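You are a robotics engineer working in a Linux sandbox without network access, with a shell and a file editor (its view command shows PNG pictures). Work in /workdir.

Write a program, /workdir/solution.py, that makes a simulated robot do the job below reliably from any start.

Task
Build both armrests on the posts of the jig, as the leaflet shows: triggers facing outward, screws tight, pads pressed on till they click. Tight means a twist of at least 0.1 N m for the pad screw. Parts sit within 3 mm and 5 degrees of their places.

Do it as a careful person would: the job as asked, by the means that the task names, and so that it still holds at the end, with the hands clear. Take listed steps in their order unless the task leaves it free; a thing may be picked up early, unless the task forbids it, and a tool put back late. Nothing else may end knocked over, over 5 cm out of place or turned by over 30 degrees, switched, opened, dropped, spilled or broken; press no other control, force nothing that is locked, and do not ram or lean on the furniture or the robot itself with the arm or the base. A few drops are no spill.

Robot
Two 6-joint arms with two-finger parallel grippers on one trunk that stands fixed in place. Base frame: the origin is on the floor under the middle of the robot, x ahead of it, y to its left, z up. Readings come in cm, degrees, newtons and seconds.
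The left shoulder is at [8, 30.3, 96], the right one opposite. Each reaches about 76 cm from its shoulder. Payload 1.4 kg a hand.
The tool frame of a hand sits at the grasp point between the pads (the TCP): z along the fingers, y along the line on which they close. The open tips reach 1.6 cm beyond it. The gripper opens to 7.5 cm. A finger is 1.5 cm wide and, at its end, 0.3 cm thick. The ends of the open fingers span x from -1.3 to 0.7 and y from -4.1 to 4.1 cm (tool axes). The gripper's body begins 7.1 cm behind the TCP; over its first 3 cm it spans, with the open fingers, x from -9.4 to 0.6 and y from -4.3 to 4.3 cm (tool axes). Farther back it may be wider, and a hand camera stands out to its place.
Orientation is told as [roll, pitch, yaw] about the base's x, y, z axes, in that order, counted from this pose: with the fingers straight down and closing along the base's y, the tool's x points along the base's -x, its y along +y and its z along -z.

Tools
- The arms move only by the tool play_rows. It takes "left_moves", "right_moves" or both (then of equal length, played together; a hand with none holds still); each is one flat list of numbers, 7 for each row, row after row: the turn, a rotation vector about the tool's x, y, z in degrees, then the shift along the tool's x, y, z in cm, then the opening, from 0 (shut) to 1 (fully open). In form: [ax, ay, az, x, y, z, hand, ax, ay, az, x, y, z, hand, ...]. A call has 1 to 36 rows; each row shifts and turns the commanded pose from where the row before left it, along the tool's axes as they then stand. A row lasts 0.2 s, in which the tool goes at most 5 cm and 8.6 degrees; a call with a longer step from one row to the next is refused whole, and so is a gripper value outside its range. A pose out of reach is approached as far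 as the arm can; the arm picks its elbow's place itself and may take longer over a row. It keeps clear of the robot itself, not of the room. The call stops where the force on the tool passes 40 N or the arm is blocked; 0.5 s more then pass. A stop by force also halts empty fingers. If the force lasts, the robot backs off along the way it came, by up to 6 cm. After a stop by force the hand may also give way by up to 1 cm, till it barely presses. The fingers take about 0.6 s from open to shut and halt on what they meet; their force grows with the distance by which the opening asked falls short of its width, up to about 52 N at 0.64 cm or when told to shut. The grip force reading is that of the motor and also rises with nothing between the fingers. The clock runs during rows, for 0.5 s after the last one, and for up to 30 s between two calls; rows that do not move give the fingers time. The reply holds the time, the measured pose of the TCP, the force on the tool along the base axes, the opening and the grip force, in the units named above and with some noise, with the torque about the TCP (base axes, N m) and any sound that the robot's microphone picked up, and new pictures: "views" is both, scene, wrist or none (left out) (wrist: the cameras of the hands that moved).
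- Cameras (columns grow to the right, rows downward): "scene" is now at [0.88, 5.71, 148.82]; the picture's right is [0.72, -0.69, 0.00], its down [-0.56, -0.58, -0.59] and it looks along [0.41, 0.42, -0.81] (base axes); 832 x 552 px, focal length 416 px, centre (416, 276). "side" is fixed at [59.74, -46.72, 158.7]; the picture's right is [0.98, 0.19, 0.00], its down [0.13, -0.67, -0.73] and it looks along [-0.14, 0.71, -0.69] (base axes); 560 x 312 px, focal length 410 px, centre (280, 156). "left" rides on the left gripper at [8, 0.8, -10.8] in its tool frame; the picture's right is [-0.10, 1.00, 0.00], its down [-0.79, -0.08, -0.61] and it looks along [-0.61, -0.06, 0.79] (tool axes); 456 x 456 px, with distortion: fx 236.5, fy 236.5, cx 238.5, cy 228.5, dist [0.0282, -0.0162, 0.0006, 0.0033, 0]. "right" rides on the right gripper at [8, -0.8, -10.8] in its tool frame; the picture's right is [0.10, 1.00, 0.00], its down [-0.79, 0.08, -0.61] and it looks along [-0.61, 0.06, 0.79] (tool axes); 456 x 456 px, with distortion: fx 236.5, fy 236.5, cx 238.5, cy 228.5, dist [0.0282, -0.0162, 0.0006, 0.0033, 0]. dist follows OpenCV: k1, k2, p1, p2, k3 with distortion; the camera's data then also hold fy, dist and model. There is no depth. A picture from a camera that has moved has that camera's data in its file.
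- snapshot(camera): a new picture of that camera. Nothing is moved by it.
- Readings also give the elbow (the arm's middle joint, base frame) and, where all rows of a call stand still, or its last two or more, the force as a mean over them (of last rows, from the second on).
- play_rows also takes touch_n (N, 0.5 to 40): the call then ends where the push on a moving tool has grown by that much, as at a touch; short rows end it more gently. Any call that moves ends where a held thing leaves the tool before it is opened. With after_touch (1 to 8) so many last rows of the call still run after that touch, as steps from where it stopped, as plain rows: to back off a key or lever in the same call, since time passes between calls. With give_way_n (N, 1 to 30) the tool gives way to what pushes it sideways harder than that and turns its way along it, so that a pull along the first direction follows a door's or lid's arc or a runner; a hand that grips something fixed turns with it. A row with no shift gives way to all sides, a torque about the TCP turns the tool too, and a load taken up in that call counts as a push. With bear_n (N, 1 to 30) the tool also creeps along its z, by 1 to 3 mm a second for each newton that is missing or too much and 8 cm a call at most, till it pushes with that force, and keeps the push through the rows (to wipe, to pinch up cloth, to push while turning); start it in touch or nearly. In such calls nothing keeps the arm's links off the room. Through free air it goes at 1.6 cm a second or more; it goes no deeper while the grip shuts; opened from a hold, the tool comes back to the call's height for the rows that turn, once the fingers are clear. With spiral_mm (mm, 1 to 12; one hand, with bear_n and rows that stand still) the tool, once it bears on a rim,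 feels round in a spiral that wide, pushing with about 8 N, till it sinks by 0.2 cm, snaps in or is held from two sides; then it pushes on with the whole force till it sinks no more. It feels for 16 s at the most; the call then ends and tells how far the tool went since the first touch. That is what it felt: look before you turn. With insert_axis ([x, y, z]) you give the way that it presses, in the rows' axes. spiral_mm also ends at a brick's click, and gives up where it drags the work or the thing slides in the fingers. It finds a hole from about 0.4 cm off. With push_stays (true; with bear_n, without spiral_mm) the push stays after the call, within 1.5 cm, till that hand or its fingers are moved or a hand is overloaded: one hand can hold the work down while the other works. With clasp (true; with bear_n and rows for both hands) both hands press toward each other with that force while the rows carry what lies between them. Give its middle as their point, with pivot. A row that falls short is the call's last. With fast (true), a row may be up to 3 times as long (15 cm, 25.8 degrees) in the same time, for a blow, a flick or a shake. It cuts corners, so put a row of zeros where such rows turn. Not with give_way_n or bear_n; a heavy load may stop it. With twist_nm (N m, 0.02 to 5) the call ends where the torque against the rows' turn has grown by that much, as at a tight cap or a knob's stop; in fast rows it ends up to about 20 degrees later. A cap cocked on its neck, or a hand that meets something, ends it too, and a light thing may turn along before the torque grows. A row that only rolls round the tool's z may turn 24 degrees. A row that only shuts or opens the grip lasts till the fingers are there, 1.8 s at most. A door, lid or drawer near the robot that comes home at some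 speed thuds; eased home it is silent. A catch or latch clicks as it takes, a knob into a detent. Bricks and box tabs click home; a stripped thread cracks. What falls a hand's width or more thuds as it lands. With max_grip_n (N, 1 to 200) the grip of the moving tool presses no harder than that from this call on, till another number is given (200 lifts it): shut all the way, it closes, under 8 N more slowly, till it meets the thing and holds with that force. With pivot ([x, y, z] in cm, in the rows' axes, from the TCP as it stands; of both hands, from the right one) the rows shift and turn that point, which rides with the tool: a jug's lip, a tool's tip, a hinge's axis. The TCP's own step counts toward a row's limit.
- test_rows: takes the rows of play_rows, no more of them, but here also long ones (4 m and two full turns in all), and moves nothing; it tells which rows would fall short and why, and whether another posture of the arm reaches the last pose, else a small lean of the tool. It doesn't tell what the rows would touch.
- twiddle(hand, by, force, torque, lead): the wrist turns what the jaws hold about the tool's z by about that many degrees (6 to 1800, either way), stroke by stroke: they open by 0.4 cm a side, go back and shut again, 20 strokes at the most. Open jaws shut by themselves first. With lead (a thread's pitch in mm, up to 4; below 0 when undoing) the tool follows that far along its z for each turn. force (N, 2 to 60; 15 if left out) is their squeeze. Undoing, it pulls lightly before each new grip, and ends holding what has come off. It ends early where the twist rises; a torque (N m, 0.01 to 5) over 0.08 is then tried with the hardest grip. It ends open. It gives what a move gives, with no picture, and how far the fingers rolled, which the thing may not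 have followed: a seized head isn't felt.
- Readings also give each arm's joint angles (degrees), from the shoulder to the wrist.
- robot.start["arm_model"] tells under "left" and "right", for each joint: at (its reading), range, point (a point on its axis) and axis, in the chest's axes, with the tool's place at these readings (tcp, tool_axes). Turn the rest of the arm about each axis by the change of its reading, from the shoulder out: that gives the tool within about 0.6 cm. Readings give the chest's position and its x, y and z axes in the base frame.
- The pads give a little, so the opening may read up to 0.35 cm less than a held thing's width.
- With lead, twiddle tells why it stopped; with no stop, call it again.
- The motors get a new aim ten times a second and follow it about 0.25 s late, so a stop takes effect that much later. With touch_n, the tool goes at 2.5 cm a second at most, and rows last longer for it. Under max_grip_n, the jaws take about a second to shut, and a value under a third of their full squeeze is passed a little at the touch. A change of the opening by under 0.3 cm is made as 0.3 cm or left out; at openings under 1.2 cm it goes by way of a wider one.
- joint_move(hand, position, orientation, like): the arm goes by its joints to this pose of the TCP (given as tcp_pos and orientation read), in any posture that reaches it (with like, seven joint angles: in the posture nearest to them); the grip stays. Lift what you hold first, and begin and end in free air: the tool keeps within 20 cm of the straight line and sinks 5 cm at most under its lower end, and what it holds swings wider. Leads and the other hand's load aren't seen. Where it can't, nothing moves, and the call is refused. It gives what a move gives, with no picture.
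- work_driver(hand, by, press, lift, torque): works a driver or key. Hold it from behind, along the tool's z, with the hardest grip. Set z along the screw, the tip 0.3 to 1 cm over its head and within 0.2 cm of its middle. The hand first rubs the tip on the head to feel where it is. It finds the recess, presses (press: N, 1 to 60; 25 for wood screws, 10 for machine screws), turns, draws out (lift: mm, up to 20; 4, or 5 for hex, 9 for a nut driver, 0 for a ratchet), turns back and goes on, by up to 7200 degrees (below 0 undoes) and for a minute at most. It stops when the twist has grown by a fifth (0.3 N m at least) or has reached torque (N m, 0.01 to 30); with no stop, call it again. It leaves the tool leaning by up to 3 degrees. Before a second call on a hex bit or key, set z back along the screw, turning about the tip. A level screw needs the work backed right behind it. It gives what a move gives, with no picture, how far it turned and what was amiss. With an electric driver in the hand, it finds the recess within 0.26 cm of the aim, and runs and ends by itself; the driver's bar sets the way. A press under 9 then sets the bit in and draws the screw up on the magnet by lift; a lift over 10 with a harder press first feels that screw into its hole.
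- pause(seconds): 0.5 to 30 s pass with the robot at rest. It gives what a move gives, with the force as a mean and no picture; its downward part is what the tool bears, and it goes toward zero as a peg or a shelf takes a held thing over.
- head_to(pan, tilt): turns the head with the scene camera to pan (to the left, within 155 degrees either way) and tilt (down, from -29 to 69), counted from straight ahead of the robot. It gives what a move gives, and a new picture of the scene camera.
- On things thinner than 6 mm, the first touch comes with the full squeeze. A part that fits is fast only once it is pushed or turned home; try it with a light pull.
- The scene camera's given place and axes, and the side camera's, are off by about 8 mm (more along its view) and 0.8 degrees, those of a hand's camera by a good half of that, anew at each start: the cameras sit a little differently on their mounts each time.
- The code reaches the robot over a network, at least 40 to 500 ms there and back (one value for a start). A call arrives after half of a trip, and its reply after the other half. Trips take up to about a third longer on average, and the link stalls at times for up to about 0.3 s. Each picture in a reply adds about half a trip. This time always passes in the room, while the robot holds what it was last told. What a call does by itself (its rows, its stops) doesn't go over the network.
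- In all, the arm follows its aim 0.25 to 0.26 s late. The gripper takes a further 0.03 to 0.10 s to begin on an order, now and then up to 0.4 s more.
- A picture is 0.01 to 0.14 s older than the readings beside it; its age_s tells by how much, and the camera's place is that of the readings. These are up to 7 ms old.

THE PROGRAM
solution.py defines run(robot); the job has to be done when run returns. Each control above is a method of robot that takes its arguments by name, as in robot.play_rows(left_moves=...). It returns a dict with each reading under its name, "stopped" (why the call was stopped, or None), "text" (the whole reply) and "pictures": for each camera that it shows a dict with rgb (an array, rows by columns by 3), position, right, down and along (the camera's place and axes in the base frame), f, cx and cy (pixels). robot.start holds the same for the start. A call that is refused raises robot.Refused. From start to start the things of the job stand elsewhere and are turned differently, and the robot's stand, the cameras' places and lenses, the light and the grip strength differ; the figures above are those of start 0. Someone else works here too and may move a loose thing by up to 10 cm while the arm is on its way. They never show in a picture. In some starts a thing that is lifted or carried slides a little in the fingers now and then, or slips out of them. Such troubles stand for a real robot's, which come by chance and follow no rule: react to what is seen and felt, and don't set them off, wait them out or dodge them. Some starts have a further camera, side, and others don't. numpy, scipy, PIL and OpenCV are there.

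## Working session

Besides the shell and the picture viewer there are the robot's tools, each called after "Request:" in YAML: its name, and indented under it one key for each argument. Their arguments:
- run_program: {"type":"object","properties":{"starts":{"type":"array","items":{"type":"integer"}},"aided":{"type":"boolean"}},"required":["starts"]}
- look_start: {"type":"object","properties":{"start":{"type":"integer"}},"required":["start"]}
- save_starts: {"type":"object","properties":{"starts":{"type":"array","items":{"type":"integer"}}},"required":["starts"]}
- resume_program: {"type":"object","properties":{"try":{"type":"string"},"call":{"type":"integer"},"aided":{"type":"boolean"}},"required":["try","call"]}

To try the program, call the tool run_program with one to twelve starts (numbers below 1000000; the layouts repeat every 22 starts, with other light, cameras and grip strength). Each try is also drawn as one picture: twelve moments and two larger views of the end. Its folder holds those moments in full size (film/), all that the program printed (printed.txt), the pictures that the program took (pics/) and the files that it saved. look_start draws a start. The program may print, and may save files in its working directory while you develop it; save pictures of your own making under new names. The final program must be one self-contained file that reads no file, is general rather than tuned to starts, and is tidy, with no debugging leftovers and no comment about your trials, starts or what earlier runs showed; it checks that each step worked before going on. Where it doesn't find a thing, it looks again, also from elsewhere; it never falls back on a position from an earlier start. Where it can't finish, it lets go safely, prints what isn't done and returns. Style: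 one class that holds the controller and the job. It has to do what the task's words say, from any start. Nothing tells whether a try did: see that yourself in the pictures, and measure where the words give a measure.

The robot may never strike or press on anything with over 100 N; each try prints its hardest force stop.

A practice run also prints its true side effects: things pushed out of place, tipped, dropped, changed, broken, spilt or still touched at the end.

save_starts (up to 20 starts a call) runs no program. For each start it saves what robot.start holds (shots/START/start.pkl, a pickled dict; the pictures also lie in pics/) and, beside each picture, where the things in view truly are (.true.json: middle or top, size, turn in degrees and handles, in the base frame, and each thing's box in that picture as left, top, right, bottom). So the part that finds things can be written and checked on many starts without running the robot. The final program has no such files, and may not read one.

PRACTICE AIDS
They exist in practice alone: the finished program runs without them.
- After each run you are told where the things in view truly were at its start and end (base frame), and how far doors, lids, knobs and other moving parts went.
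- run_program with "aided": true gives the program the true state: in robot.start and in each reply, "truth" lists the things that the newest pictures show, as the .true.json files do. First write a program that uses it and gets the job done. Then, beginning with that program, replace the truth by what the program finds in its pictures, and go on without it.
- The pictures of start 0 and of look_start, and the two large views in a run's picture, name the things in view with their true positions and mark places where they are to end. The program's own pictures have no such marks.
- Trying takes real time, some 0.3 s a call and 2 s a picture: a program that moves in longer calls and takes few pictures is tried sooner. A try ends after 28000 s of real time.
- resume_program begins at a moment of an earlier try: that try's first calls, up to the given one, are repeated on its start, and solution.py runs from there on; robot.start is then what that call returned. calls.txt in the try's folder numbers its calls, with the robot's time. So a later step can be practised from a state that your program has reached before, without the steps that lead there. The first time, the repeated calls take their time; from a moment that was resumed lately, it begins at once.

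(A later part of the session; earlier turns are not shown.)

View /workdir/v/a.png

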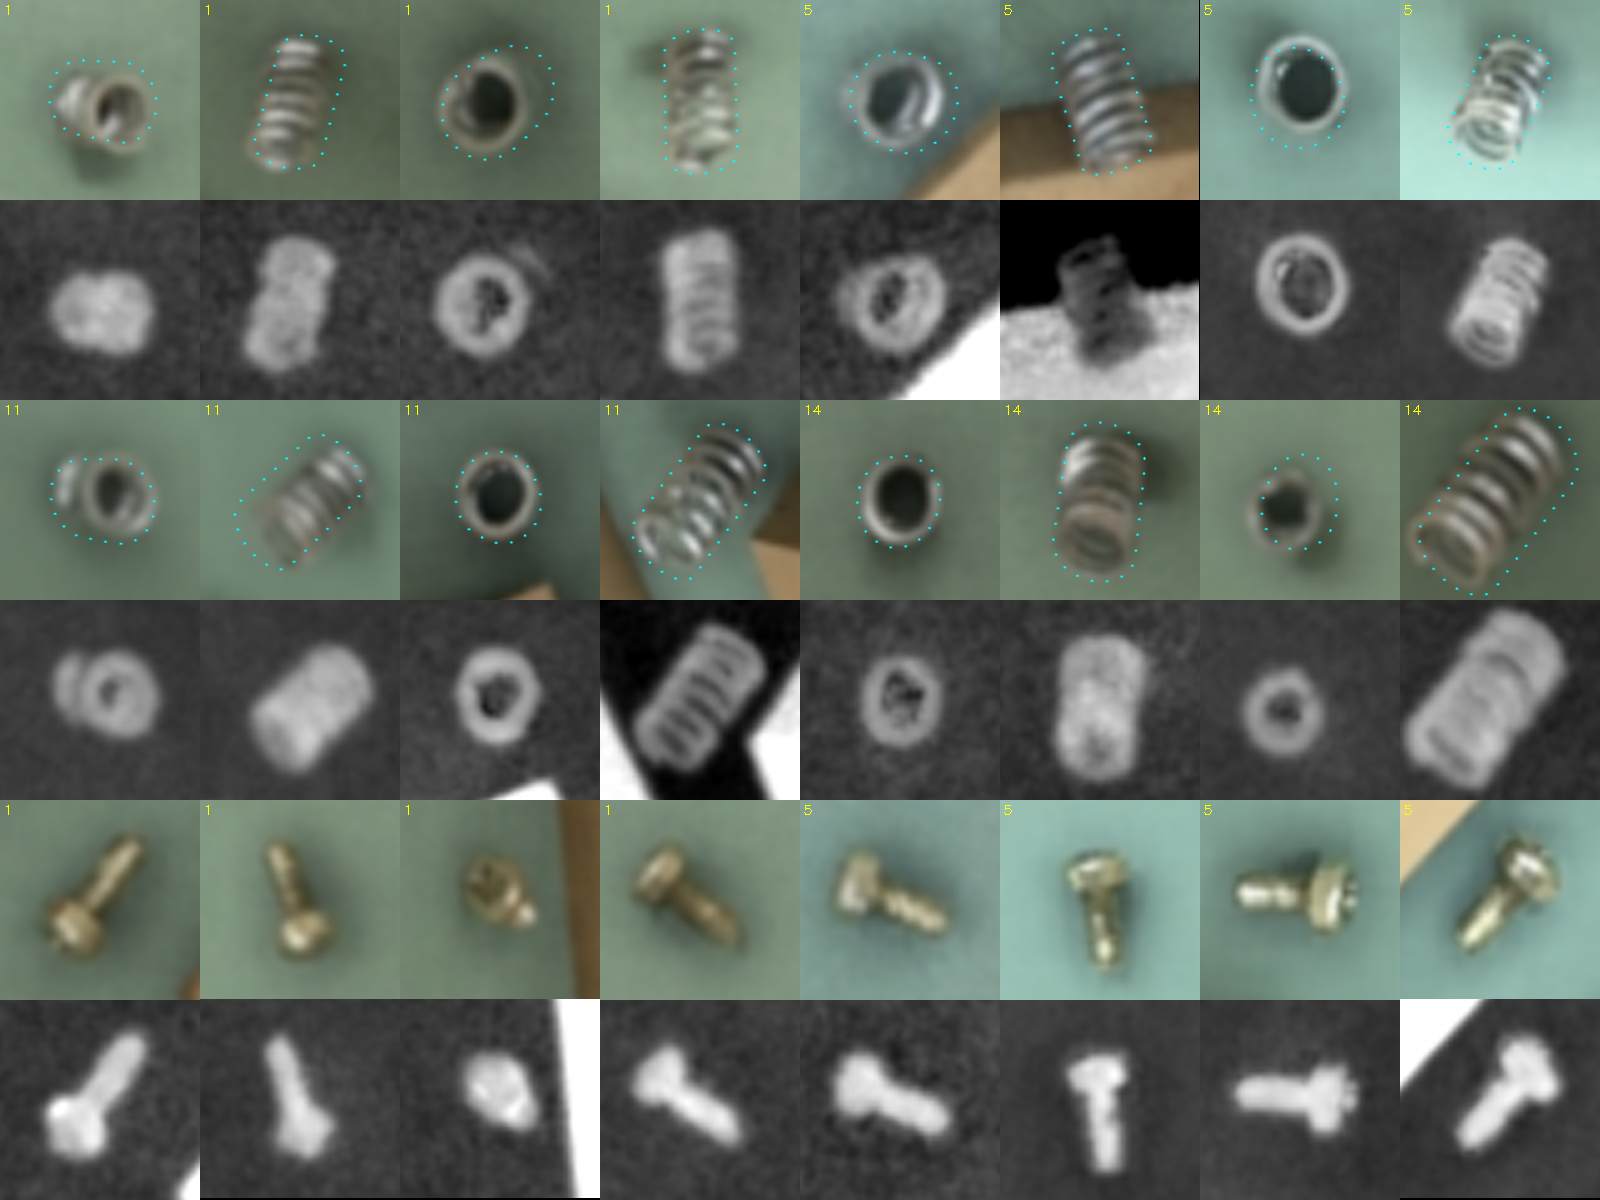

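```bash
cd /workdir; ls; wc -l src/*.py; cat src/a_geo.py
```

```text
__pycache__
ba1.pkl
ba1.py
ba2.py
cal.pkl
cal2.pkl
column_err.npy
dev.py
devb.py
dv.py
e1.py
e2.py
e3.py
e4.py
e5.py
err1.py
err2.py
fg1.py
fg2.py
hy.py
jigviews.pkl
kin.py
lin.pkl
lp.py
off.py
pad_err.npy
pics
plate_err.npy
runs
shape.py
sheet.py
shots
solution.py
src
start0
sw.py
t1.py
t10.py
t11.py
t12.py
t13.py
t14.py
t15.py
t16.py
t17.py
t18.py
t19.py
t2.py
t20.py
t21.py
t22.py
t23.py
t3.py
t4.py
t5.py
t6.py
t7.py
t8.py
t9.py
tab.py
trigger_err.npy
trk0.py
v
vis0.py
x1.py
x2.py
x3.py
x4.py
  174 src/a_geo.py
   62 src/b1_shapes.py
   78 src/b2_models.py
  195 src/b3_vision.py
  222 src/c_motion.py
   68 src/d_look.py
   62 src/e_plan.py
  861 total
import itertools
from types import SimpleNamespace as Record

import cv2
import numpy as np
from scipy.spatial import ConvexHull
from scipy.spatial.transform import Rotation

# ---------------------------------------------------------------- poses (cm, degrees, 4 x 4 matrices)

X, Y, Z = range(3)
TABLE = 74.0


def rot(axis, degrees):
    a = np.radians(np.asarray(degrees, float))
    pose = np.zeros(a.shape + (4, 4)) + np.eye(4)
    i, j = (axis + 1) % 3, (axis + 2) % 3
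    pose[..., i, i] = pose[..., j, j] = np.cos(a)
    pose[..., j, i], pose[..., i, j] = np.sin(a), -np.sin(a)
    return pose


def shift(x=0.0, y=0.0, z=0.0):
    p = np.stack(np.broadcast_arrays(x, y, z), -1)
    pose = np.zeros(p.shape[:-1] + (4, 4)) + np.eye(4)
    pose[..., :3, 3] = p
    return pose


def flat(x, y, yaw, z=TABLE):
    return shift(x, y, z) @ rot(Z, yaw)


def inv(pose):
    return np.linalg.inv(pose)


def apply(pose, points):
    points = np.asarray(points, float)
    if points.ndim == 1:
        return pose[..., :3, :3] @ points + pose[..., :3, 3]
    return points @ np.swapaxes(pose[..., :3, :3], -1, -2) + pose[..., None, :3, 3]


def from_step(step):
    """The pose of six numbers: a shift and a rotation vector."""
    pose = shift(*step[:3])
    pose[:3, :3] = cv2.Rodrigues(np.radians(step[3:]))[0]
    return pose


def to_step(pose):
    return np.concatenate([pose[..., :3, 3], Rotation.from_matrix(pose[..., :3, :3]).as_rotvec(degrees=True)], -1)


def yaw_of(pose):
    return np.degrees(np.arctan2(pose[..., 1, 0], pose[..., 0, 0]))


def norm(v):
    return np.linalg.norm(v, axis=-1)


def unit(v):
    return v / (norm(v)[..., None] + 1e-12)


# ---------------------------------------------------------------- the arms

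SIDES = {'left': 1, 'right': -1}
LIMITS = np.array([[-140, 165], [-85, 115], [16, 172], [-85, 85], [5, 175], [-115, 115]], float)
FINGERS_DOWN = np.diag([-1.0, 1.0, -1.0, 1.0])
FULL_OPENING = 7.5
STIFFNESS = np.radians([80, 80, 80, 10, 10, 10])
FRICTION_PLAY = np.array([0.25, 0.85, 0.2, 0.45, 0.35, 0.3])


def link_poses(arm, q):
    """Poses of upper arm, forearm, wrist and tool for joint angles q (..., 6)."""
    side, q = arm.side, np.moveaxis(np.asarray(q, float), -1, 0)
    upper = arm.base @ rot(Z, -side * q[0]) @ shift(x=2) @ rot(Y, q[1])
    fore = upper @ shift(z=26.4) @ rot(Y, q[2])
    wrist = fore @ shift(-6, 0, 24.5) @ rot(Y, q[3])
    tool = wrist @ shift(z=7.4) @ rot(X, side * (90 - q[4])) @ rot(Z, -side * q[5]) @ shift(4.4, 0, 16.63)
    return upper, fore, wrist, tool


def forward(arm, q):
    return link_poses(arm, q)[3]


def inverse(arm, tool):
    """Joint angles for tool poses (..., 4, 4); nan where the arm is too short."""
    side, tool = arm.side, inv(arm.base) @ tool
    wrist = apply(tool, [-4.4, 0, -16.63])
    heading = np.degrees(np.arctan2(wrist[..., 1], wrist[..., 0]))
    local = rot(Z, -heading) @ tool
    pitch = np.degrees(np.arctan2(local[..., 0, 2], local[..., 2, 2])) % 360
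    lean = -np.degrees(np.arcsin(np.clip(local[..., 1, 2], -1, 1)))
    roll = yaw_of(rot(X, -lean) @ rot(Y, -pitch) @ local)
    out = np.hypot(wrist[..., 0], wrist[..., 1]) - 2 - 7.4 * np.sin(np.radians(pitch))
    up = wrist[..., 2] - 7.4 * np.cos(np.radians(pitch))
    upper, fore = 26.4, np.hypot(6, 24.5)
    cosine = (out ** 2 + up ** 2 - upper ** 2 - fore ** 2) / (2 * upper * fore)
    bend = np.arccos(np.where(abs(cosine) <= 1, cosine, np.nan))
    shoulder = np.degrees(np.arctan2(out, up) - np.arctan2(fore * np.sin(bend), upper + fore * np.cos(bend)))
    elbow = np.degrees(bend + np.arctan2(6, 24.5))
    return np.stack([-side * heading, shoulder, elbow, pitch - shoulder - elbow, 90 - side * lean, -side * roll], -1)


def joint_torques(arm, q, point, force):
    """Torques (N m) at the joints from a force at a point of the tool."""
    spots = apply(forward(arm, q + np.vstack([np.zeros(6), 0.01 * np.eye(6)])), point)
    return (spots[1:] - spots[0]) @ force / np.radians(1)


def joint_room(q):
    """Degrees left to the nearest joint limit or to the straight elbow; negative if out of reach."""
    room = np.minimum(q - LIMITS[:, 0], LIMITS[:, 1] - q) - [0, 0, 8, 0, 0, 0]
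    return np.nan_to_num(room.min(-1), nan=-99)


def beads(a, b, count, radius):
    return np.c_[np.linspace(a, b, count), np.full(count, radius)]


def finger_beads():
    """Points on one shut finger; its thickness grows along y."""
    levels = [1.55, 1.1, 0.6, 0, -0.9, -1.8, -3.3, -4.5, -5.1, -6.6]
    backs = [-0.45, -0.85, -1.25, -1.75, -2.5, -3.3, -5, -7, -9.4, -9.4]
    thick = [0.3, 0.37, 0.45, 0.55, 0.8, 1.1, 1.55, 2.0, 2.2, 2.2]
    return np.vstack([beads([0.65, y, z], [back, y, z], int(2 + (0.65 - back) / 2.2), 0)
                      for z, back, t in zip(levels, backs, thick) for y in (0, t)])


FINGER = finger_beads()
PALM = np.vstack([beads([x, -3.4, -7.9], [x, 3.4, -7.9], 4, 1.1) for x in (-0.3, -3, -5.8, -8.6)] + [
    beads([-4.4, 0, -11], [-4.4, 0, -17.5], 3, 3.4), beads([-8.4, -1, -10], [-8.4, 1, -10], 2, 1.5),
    beads([0, 0, -12.1], [6, 0, -12.1], 4, 1.0), beads([8.7, -0.6, -12], [8.7, 0.6, -12], 2, 1.9)])
ARM = [beads([0, 0, 8], [0, 0, 26.4], 4, 4.8), beads([-5, 0, 4], [-6, 0, 24.5], 5, 4.2),
       beads([0, 0, 4], [0, 0, 7.4], 2, 4.2)]


def hand_beads(opening):
    finger = FINGER + [0, opening / 2, 0, 0]
    return np.vstack([finger, finger * [1, -1, 1, 1], PALM])


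def place_beads(pose, spheres):
    centres = apply(pose, spheres[:, :3])
    return np.concatenate([centres, np.broadcast_to(spheres[:, 3:], centres.shape[:-1] + (1,))], -1)


def box_gap(spheres, frames, halves):
    """Least gap between spheres (..., n, 4) and boxes, given by inverse poses and half sizes."""
    gap = np.full(spheres.shape[:-2], 99.0)
    low, high = spheres.reshape(-1, 4).min(0), spheres.reshape(-1, 4).max(0)
    for frame, half in zip(frames, halves):
        centre = -frame[:3, 3] @ frame[:3, :3]
        reach = half @ abs(frame[:3, :3]) + high[3] + 4
        if (centre + reach > low[:3]).all() and (centre - reach < high[:3]).all():
            d = abs(spheres[..., :3] @ frame[:3, :3].T + frame[:3, 3]) - half
            gap = np.minimum(gap, (norm(np.maximum(d, 0)) + np.minimum(d.max(-1), 0) - spheres[..., 3]).min(-1))
    return gap


def pinch(x, y, low, heading, tilt):
    """A tool pose with a level closing line, the fingertips over (x, y) and their lowest corner at low."""
    pose = rot(Z, heading) @ rot(Y, -tilt) @ FINGERS_DOWN
    middle = apply(pose, [0.1, 0, 1.1])
    lowest = apply(pose, [[0.65, 0, 1.55], [-0.45, 0, 1.55]])[:, 2].min()
    return shift(x - middle[0], y - middle[1], low - lowest) @ pose
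```

```bash
cd /workdir; cat src/b1_shapes.py src/b2_models.py src/b3_vision.py
```

```text
# ---------------------------------------------------------------- what the arms must keep clear of

# Boxes (x0, x1, y0, y1, z0, z1) in the frame of each kind of thing.
BOXES = {
    'jig': [(-6, 6, -12.5, 12.5, 0, 1.5), (-4, 4, -1.2, 1.2, 0, 2.7), (-2.2, 2.2, -7.9, 7.9, 0, 2),
            (-1.8, 1.8, 6.1, 7.9, 0, 9.5), (-1.8, 1.8, -7.9, -6.1, 0, 9.5), (-14, -11, -8, 8, 0, 1.55)],
    'column': [(-1.6, 1.6, -2.5, 2.5, 0, 6), (-1.9, 1.9, -4.8, 4.8, 6, 8.4)],
    'trigger': [(-2.45, 2.45, -1.2, 1.2, 0, 1.55)],
    'spring': [(-0.55, 0.55, -0.55, 0.55, 0, 1.9)],
    'plate': [(-2, 2, -7, 7, 0, 1.1)],
    'screw': [(-0.5, 0.5, -0.5, 0.5, 0, 0.4), (-0.27, 0.27, -0.27, 0.27, -1.4, 0)],
    'pad': [(-2.8, 2.8, -10, 10, 0, 2.8)],
    'driver': [(-2.1, 2.1, -2.1, 2.1, 9.5, 20.8), (-2.4, 1.4, -1.4, 1.4, 7.4, 9.5), (-0.3, 0.3, -0.3, 0.3, 0, 7.4)],
    'holder': [(-3, 3, -13.5, 5, 0, 7.5), (-1.7, 1.7, -10.2, -6.8, 7.5, 19.8)],
    'block': [(-1, 1, -1, 1, -1, 1)],
}


def box_beads(boxes, spacing=1.2):
    points = []
    for box in np.reshape(boxes, (-1, 3, 2)):
        axes = [np.linspace(a, b, int(2 + (b - a) / spacing)) for a, b in box]
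        grid = np.array(list(itertools.product(*axes)))
        points.append(grid[((grid == box[:, 0]) | (grid == box[:, 1])).sum(1) >= 2])
    points = np.vstack(points)
    return np.c_[points, np.zeros(len(points))]


class Trouble(Exception):
    """A step did not work."""


SCREW_LYING = shift(z=0.53) @ rot(Y, 78)


def grasp_set(kind):
    """Tool poses in the frame of a thing, with the width that the fingers meet and a cost for each."""
    tilts = np.arange(-32, 51, 4.0)
    if kind == 'column':
        found = [(pinch(0, y, 6.3, heading, tilt), 3.8, 0.2 * (y * heading > 0))
                 for y in (-2, 2) for heading in (90, -90) for tilt in tilts]
    elif kind == 'trigger':
        found = [(pinch(0, 0, 0.95, heading, tilt), 4.9, 0) for heading in (90, -90) for tilt in tilts]
    elif kind == 'spring':
        found = [(pinch(0, 0, 1.1, heading, tilt), 1.2, 0) for heading in range(0, 360, 15) for tilt in tilts[::2]]
    elif kind == 'plate':
        found = [(pinch(0, y, 0.2, heading, tilt), 4.0, 0.3 * abs(y))
                 for y in (-2, 0, 2) for heading in (90, -90) for tilt in tilts]
    elif kind == 'pad':
        found = [(pinch(0, y, 0.8, heading, tilt), 5.6, 0.3 * abs(y))
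                 for y in (-3, 0, 3) for heading in (90, -90) for tilt in tilts]
    elif kind == 'screw':
        head = apply(SCREW_LYING, [0, 0, 0.15])[0]
        found = [(inv(SCREW_LYING) @ pinch(head, 0, 0.06, heading, tilt), 1.1, 0)
                 for heading in (0, 180) for tilt in np.arange(-34, 43, 2.0)]
    else:
        found = [(pinch(0, 0, low, 0, tilt), 4.2, 0.2 * (low - 10) + 0.03 * abs(tilt - 52))
                 for low in (10.5, 12.5) for tilt in np.arange(44, 77, 4.0)]
    poses, widths, costs = map(np.array, zip(*found))
    return Record(poses=poses, widths=widths, costs=costs)


# ---------------------------------------------------------------- how things look: lists of convex pieces

def prism(x0, x1, y0, y1, z0, z1, corner=0.0, bevel=0.0):
    """Corners of a box with rounded upright edges and rounded rims."""
    arc = np.radians(np.linspace(0, 90, 6 if corner > 0.5 else 4 if corner else 1))
    rims = [(bevel * (1 - np.sin(a)), bevel * (1 - np.cos(a))) for a in np.radians([0, 30, 60, 90] if bevel else [0])]
    return np.array([[(x1 if sx > 0 else x0) - sx * (corner - (corner - inset) * np.cos(a)),
                      (y1 if sy > 0 else y0) - sy * (corner - (corner - inset) * np.sin(a)), z]
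                     for rise, inset in rims for z in (z0 + rise, z1 - rise)
                     for sx in (1, -1) for sy in (1, -1) for a in arc])


def disc(x, y, z, radius):
    a = np.linspace(0, 2 * np.pi, 24, endpoint=False)
    return np.c_[x + radius * np.cos(a), y + radius * np.sin(a), np.full(24, z)]


def rod(x, y, z0, z1, radius, top_radius=None):
    return np.vstack([disc(x, y, z0, radius), disc(x, y, z1, top_radius or radius)])


def piece(*corners, outline=True):
    """A convex solid, or a flat mark on one. Solids hide what lies behind them."""
    points = np.vstack(corners)
    solid = np.linalg.svd(points - points.mean(0), compute_uv=False)[2] > 1e-6
    planes = np.unique(ConvexHull(points).equations.round(4), axis=0) if solid else None
    centre = (points.min(0) + points.max(0)) / 2
    return Record(points=points, planes=planes, outline=outline, centre=centre, radius=norm(points - centre).max())


def slab(x0, x1, y0, y1, z0, z1, corner=0.0):
    """A box whose top face shows against its sides."""
    return [piece(prism(x0, x1, y0, y1, z0, z1, corner)), piece(prism(x0, x1, y0, y1, z1, z1, corner))]


def post_pieces(side):
    top = prism(-1.61, 1.61, 6.29, 7.71, 9.5, 9.5) * [1, side, 1]
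    holes = [piece(disc(0, z, 7.92 * side, 0.22)[:, [0, 2, 1]]) for z in np.linspace(3.96, 8.38, 5)]
    return [piece(prism(-1.8, 1.8, 6.1, 7.91, 1.96, 9.04) * [1, side, 1], top), piece(top)] + holes


def finger_pieces():
    levels = [np.array([[0.61, 0, z], [0.61, thick, z], [back, inner, z], [back, inner + 0.26, z]])
              for z, thick, back, inner in [(1.47, 0.25, -0.43, 0), (1.14, 0.34, -0.8, 0), (-0.06, 0.55, -1.76, 0),
                                            (-1.26, 0.75, -2.87, 0.07), (-2.46, 1.23, -4.16, 0.19)]]
    return [piece(upper, lower, outline='rim') for upper, lower in zip(levels, levels[1:])]


MODELS = {
    'jig': (slab(-6, 6, -12.5, 12.5, 0.1, 1.35) + slab(-4, 4, -1.17, 1.17, 2.2, 2.65) + slab(-14.03, -11.02, -8, 8, 0, 1.55)
            + [piece(prism(-2.15, 2.15, -7.9, 7.9, 1.5, 1.96)), piece(prism(-5.73, -4.46, -2.27, 2.27, 1.5, 1.5))]
            + [piece(disc(x, y, 1.47, 0.39)) for x in (-4.8, 4.8) for y in (-11.32, 11.32)]
            + [piece(disc(x, 0, 2.65, 0.39)) for x in (-3.1, 3.1)]
            + [piece(disc(-12.52, y, 1.55, 0.28)) for y in (-5.4, -1.8, 1.8, 5.4)] + post_pieces(1) + post_pieces(-1)),
    'column': [piece(prism(-1.5, 1.5, -2.39, 2.39, 0, 6, 0.2)), piece(prism(-1.89, 1.89, -4.79, 4.79, 6, 8.4)),
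               piece(prism(-1.13, 1.13, -1.22, 1.22, 8.4, 8.4)), piece(disc(0, 3.6, 8.4, 0.31)), piece(disc(0, -3.6, 8.4, 0.31))],
    'trigger': slab(-2.43, -0.28, -1.19, 1.19, 0, 1.45) + [
        piece(prism(-0.28, 0.92, -0.68, 0.68, 0, 1.45)), piece(prism(0.92, 2.43, -1.18, 1.18, 0, 1.45, 0.25, 0.25)),
        piece(disc(-1.35, 0, 1.45, 0.65))],
    'spring': [piece(rod(0, 0, 0, 1.9, 0.6))],
    'plate': [piece(prism(-2, 2, -7, 7, 0, 0.15)), piece(prism(-2, -1.85, -7, 7, 0, 1.1)), piece(prism(1.85, 2, -7, 7, 0, 1.1)),
              piece(disc(0, 0, 0.15, 0.6)), piece(disc(0, 3.6, 0.15, 0.35)), piece(disc(0, -3.6, 0.15, 0.35))],
    'screw': [piece(rod(0, 0, 0, 0.38, 0.55)), piece(rod(0, 0, -1.42, 0, 0.28))],
    'pad': [piece(prism(-2.8, 2.8, -10, 10, 0, 2.8, 1.5, 0.8))],
    'driver': [piece(prism(-2.1, 2.1, -2.1, 2.1, 9.7, 20.8, 0.4, 0.4)), piece(rod(0, 0, 7.4, 9.7, 1.3)), piece(rod(0, 0, 0, 7.4, 0.3))],
    'holder': slab(-3, 3, -13.5, 5, 0, 7.5) + [piece(rod(0, -8.5, 7.5, 19.6, 1.5), outline=False)],
    'block': [],
    'finger': finger_pieces(),
    'finger base': [piece(prism(-4.2, 0.7, 0, 1.3, -2.6, -2.6), prism(-7.4, 0.7, 0, 2.3, -4.6, -4.6), outline=False),
                    piece(prism(-9.6, 0.8, 0, 2.5, -6.4, -4.6), outline=False)],
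    'palm': [piece(prism(-9.7, 0.9, -4.6, 4.6, -8.8, -5.2), outline=False), piece(rod(-4.4, 0, -20, -8.8, 3.2), outline=False)],
    'camera': [piece(prism(7, 10.4, -2.2, 2.2, -13.7, -10.3), outline=False), piece(prism(-2, 8, -1, 1, -12.7, -11.5), outline=False)],
    'upper arm': [piece(prism(-4.5, 4.5, -5.5, 5.5, -4, 31), outline=False)],
    'forearm': [piece(prism(-10, 0, -5, 5, -3, 8), prism(-9.5, -2.5, -4.5, 4.5, 8, 28), outline=False)],
    'wrist': [piece(prism(-4, 7, -4.5, 4.5, -3, 11), outline=False)],
}


# ---------------------------------------------------------------- fitting models to pictures

def body(kind, pose, parent=None, sigma=None):
    """Something with a pose, given in its parent's frame; sigma says how far a fit may shift and turn it."""
    return Record(kind=kind, pose=pose, parent=parent, sigma=sigma, step=np.zeros(6))


def world(item):
    pose = item.pose @ from_step(item.step) if item.step.any() else item.pose
    return pose if item.parent is None else world(item.parent) @ pose


def lineage(item):
    return [] if item is None else [item] + lineage(item.parent)


def picture_pose(picture):
    u, _, vt = np.linalg.svd(np.array([picture['right'], picture['down'], picture['along']], float).T)
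    pose = shift(*picture['position'])
    pose[:3, :3] = u @ vt
    return pose


def make_view(picture, camera, robot_parts):
    rgb = cv2.GaussianBlur(picture['rgb'].astype(np.float32), (0, 0), 0.6)
    grey = rgb.mean(2, keepdims=True)
    return Record(rgb=rgb, image=2.5 * (rgb - grey) + 0.58 * grey, camera=camera, robot_parts=robot_parts,
                  focal=np.array([picture['f'], picture.get('fy', picture['f'])]),
                  centre=np.array([picture['cx'], picture['cy']]), dist=np.array(picture.get('dist', np.zeros(5))))


def distort(view, xy):
    k, x, y = view.dist, xy[..., 0], xy[..., 1]
    r = np.minimum(x * x + y * y, 2.5)
    gain = 1 + r * (k[0] + r * (k[1] + r * k[4]))
    return np.stack([x * gain + 2 * k[2] * x * y + k[3] * (r + 2 * x * x), y * gain + k[2] * (r + 2 * y * y) + 2 * k[3] * x * y], -1)


def pixels(view, points):
    """Pixels of points that are given in the camera's frame."""
    return distort(view, points[..., :2] / np.maximum(points[..., 2:], 1e-3)) * view.focal + view.centre


def project(view, points):
    return pixels(view, apply(inv(world(view.camera)), points))


def on_plane(view, uv, height):
    """Where the rays through pixels meet a level plane."""
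    xy = seen = (np.asarray(uv, float) - view.centre) / view.focal
    for _ in range(4):
        xy = xy + seen - distort(view, xy)
    eye = world(view.camera)
    rays = xy @ eye[:3, :2].T + eye[:3, 2]
    return eye[:3, 3] + rays * (height - eye[2, 3]) / np.minimum(rays[..., 2:], -1e-3)


def hidden(points, eye, blockers):
    """Which points a solid piece hides from the eye; blockers are pairs of a body and a margin."""
    blocked = np.zeros(len(points), bool)
    for item, margin in blockers:
        frame = inv(world(item))
        start = apply(frame, points)
        ray = apply(frame, eye) - start
        length = norm(ray)
        ray /= length[:, None]
        for part in MODELS[item.kind]:
            if part.planes is not None:
                along = np.clip(((part.centre - start) * ray).sum(1), 0, length)
                near = np.nonzero(~blocked & (norm(start + ray * along[:, None] - part.centre) < part.radius + 0.3))[0]
                if len(near):
                    rate = ray[near] @ part.planes[:, :3].T + 1e-9
                    meet = (margin - part.planes[:, 3] - start[near] @ part.planes[:, :3].T) / rate
                    enter = np.where(rate < 0, meet, 0).max(1)
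                    leave = np.where(rate > 0, meet, np.inf).min(1)
                    blocked[near] = (leave > np.maximum(enter, 0.1)) & (enter < length[near])
    return blocked


def outline_points(view, item, others):
    """Points along the visible outlines of a body's pieces, with the outward normals in the picture."""
    eye, pose = world(view.camera), world(item)
    local = inv(eye) @ pose
    points, normals, sources, shadows = [np.zeros((0, 3))], [np.zeros((0, 2))], [np.zeros((0, 4))], []
    for index, part in enumerate(MODELS[item.kind]):
        corners = apply(local, part.points)
        if not part.outline or corners[:, 2].min() < 1.5:
            continue
        flat_corners = corners[:, :2] / corners[:, 2:] * view.focal
        ring = cv2.convexHull(flat_corners.astype(np.float32), returnPoints=False)[:, 0]
        ring = np.r_[ring, ring[0]]
        sides = np.diff(flat_corners[ring], axis=0)
        if part.outline == 'rim':
            shadows.append((index, flat_corners[ring[:-1]], unit(sides)[:, ::-1] * [1, -1]))
        ends = np.r_[0, np.cumsum(norm(sides))]
        if ends[-1] < 12:
            continue
        count = int(np.clip(ends[-1] / 3, 8, 6 * np.sqrt(ends[-1])))
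        at = (np.arange(count) + 0.5) * ends[-1] / count
        before, k, after = (np.searchsorted(ends, (at + d) % ends[-1], 'right') - 1 for d in (-1.2, 0, 1.2))
        smooth = (unit(sides[before]) * unit(sides[after])).sum(1) > 0.55
        share = ((at - ends[k]) / (ends[k + 1] - ends[k]))[:, None]
        points.append((part.points[ring[k]] * (1 - share) + part.points[ring[k + 1]] * share)[smooth])
        normals.append((unit(sides[k])[:, ::-1] * [1, -1])[smooth])
        sources.append(np.c_[np.full(count, index), ring[k], ring[k + 1], share][smooth])
    points, normals, sources = map(np.vstack, (points, normals, sources))
    seen = apply(local, points)
    uv = pixels(view, seen)
    keep = (uv > 2).all(1) & (uv < np.array(view.rgb.shape[1::-1]) - 3).all(1)
    outside = seen[:, :2] / seen[:, 2:] * view.focal + normals
    for _, corners, outward in shadows:
        keep &= ~np.isin(sources[:, 0], [index for index, *_ in shadows]) | (((outside[:, None] - corners) * outward).sum(2).max(1) > 0)
    blockers = [(other, -0.04) for other in others] + [(part, -0.04 if part is item else 0.1) for part in view.robot_parts]
    keep[keep] = ~hidden(apply(pose, points[keep]), eye[:3, 3], blockers)
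    return points[keep], normals[keep], uv[keep], sources[keep]


def edge_profiles(view, uv, normals, reach):
    """Edge strength along each normal, in steps of half a pixel from -reach to reach."""
    offsets = np.arange(-2 * reach - 1, 2 * reach + 2) / 2
    lines = uv[:, None] + normals[:, None] * offsets[:, None]
    across = normals[:, None, ::-1] * [1, -1]
    colours = sum(cv2.remap(view.image, (lines + side * across).astype(np.float32), None, cv2.INTER_LINEAR,
                            borderMode=cv2.BORDER_REPLICATE) for side in (-0.8, 0, 0.8)) / 3
    return norm(colours[:, 2:] - colours[:, :-2]) / (colours.mean((1, 2))[:, None] + 30)


def find_edges(view, uv, normals, reach, slide):
    """Offsets along the normals to the nearest clear edges, and their weights. Slide lets the outline move as a whole first."""
    strength = edge_profiles(view, uv, normals, reach + slide)
    offsets = np.arange(strength.shape[1]) / 2 - reach - slide
    clear = np.minimum(strength, 0.08 + 0.15 * strength)
    rows, expected = np.arange(len(uv)), np.zeros(len(uv))
    if slide:
        moves = np.array([m for m in itertools.product(np.arange(-slide, slide + 0.5), repeat=2) if np.hypot(*m) <= slide])
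        scores = clear[rows, np.rint(2 * (moves @ normals.T + reach + slide)).astype(int)].mean(1)
        expected = normals @ moves[(scores * (1 - 0.1 * norm(moves) / slide)).argmax()]
    peak = (strength[:, 1:-1] >= strength[:, :-2]) & (strength[:, 1:-1] >= strength[:, 2:])
    distance = (offsets[1:-1] - expected[:, None]) / reach
    score = peak * clear[:, 1:-1] * np.exp(-1.4 * distance ** 2) * (abs(distance) <= 1)
    k = score.argmax(1) + 1
    a, b, c = strength[rows, k - 1], strength[rows, k], strength[rows, k + 1]
    found = offsets[k] + 0.5 * np.clip((a - c) / (2 * (a - 2 * b + c) - 1e-9), -0.5, 0.5)
    return found, np.where(score.max(1) > 0, np.clip((b - 0.02) / 0.08, 0, 1), 0)


def fit(sightings, others, reaches=(4, 3, 2, 2), slide=0):
    """Move the free bodies till the outlines of each (view, body) pair lie on edges. Leaves each one's covariance.

    Returns for each pair how many outline points are in view and the share of them that lies on an edge."""
    free = []
    for view, item in sightings:
        free += [b for b in lineage(view.camera) + lineage(item) if b.sigma is not None and not any(b is f for f in free)]
    prior = np.concatenate([np.broadcast_to(b.sigma, 6) for b in free] + [np.zeros(0)]) ** -2.0
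    for stage, reach in enumerate(reaches):
        measured = []
        for view, item in sightings:
            points, normals, uv, _ = outline_points(view, item, others)
            found, weights = find_edges(view, uv, normals, reach, slide * (stage == 0)) if len(uv) else (np.zeros(0),) * 2
            measured.append((points, normals, (uv * normals).sum(1) + found, weights))
        for repeat in range(3):
            normal_matrix = np.diag(prior)
            pull = prior * np.concatenate([b.step for b in free] + [np.zeros(0)])
            results = []
            for (view, item), (points, normals, targets, weights) in zip(sightings, measured):
                eye, spots = world(view.camera), apply(world(item), points)
                seen = apply(inv(eye), spots)
                miss = (pixels(view, seen) * normals).sum(1) - targets
                slope = np.c_[normals, -(normals * seen[:, :2]).sum(1) / seen[:, 2]] * view.focal[0] / seen[:, 2:] @ eye[:3, :3].T
                jacobian = np.zeros((len(miss), len(prior)))
                for k, b in enumerate(free):
                    sign = any(b is p for p in lineage(item)) - any(b is p for p in lineage(view.camera))
                    if sign:
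                        frame = world(b)
                        jacobian[:, 6 * k:6 * k + 3] = sign * slope @ frame[:3, :3]
                        jacobian[:, 6 * k + 3:6 * k + 6] = sign * np.radians(np.cross(spots - frame[:3, 3], slope)) @ frame[:3, :3]
                scale = 0.25 * reach + (slide if stage == repeat == 0 else 0)
                w = weights / (1 + (miss / scale) ** 2) / 0.6 ** 2
                # Blur and glare widen or narrow a whole outline a little; that says nothing of its distance.
                swell = w @ jacobian / (w.sum() + 0.25 ** -2)
                normal_matrix += jacobian.T @ (jacobian * w[:, None]) - np.outer(w @ jacobian, swell)
                pull += jacobian.T @ (w * miss) - swell * (w @ miss)
                results.append((len(miss), ((abs(miss) < 1) * (weights > 0.15)).sum() / max(len(miss), 1)))
            covariance = np.linalg.inv(normal_matrix)
            for k, (b, change) in enumerate(zip(free, (covariance @ pull).reshape(-1, 6))):
                b.step = b.step - change
                b.covariance = covariance[6 * k:6 * k + 6, 6 * k:6 * k + 6]
    return np.array(results)


def accept(item):
    """Take a fitted step over into a body's pose."""
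    item.pose, item.step = item.pose @ from_step(item.step), np.zeros(6)
```

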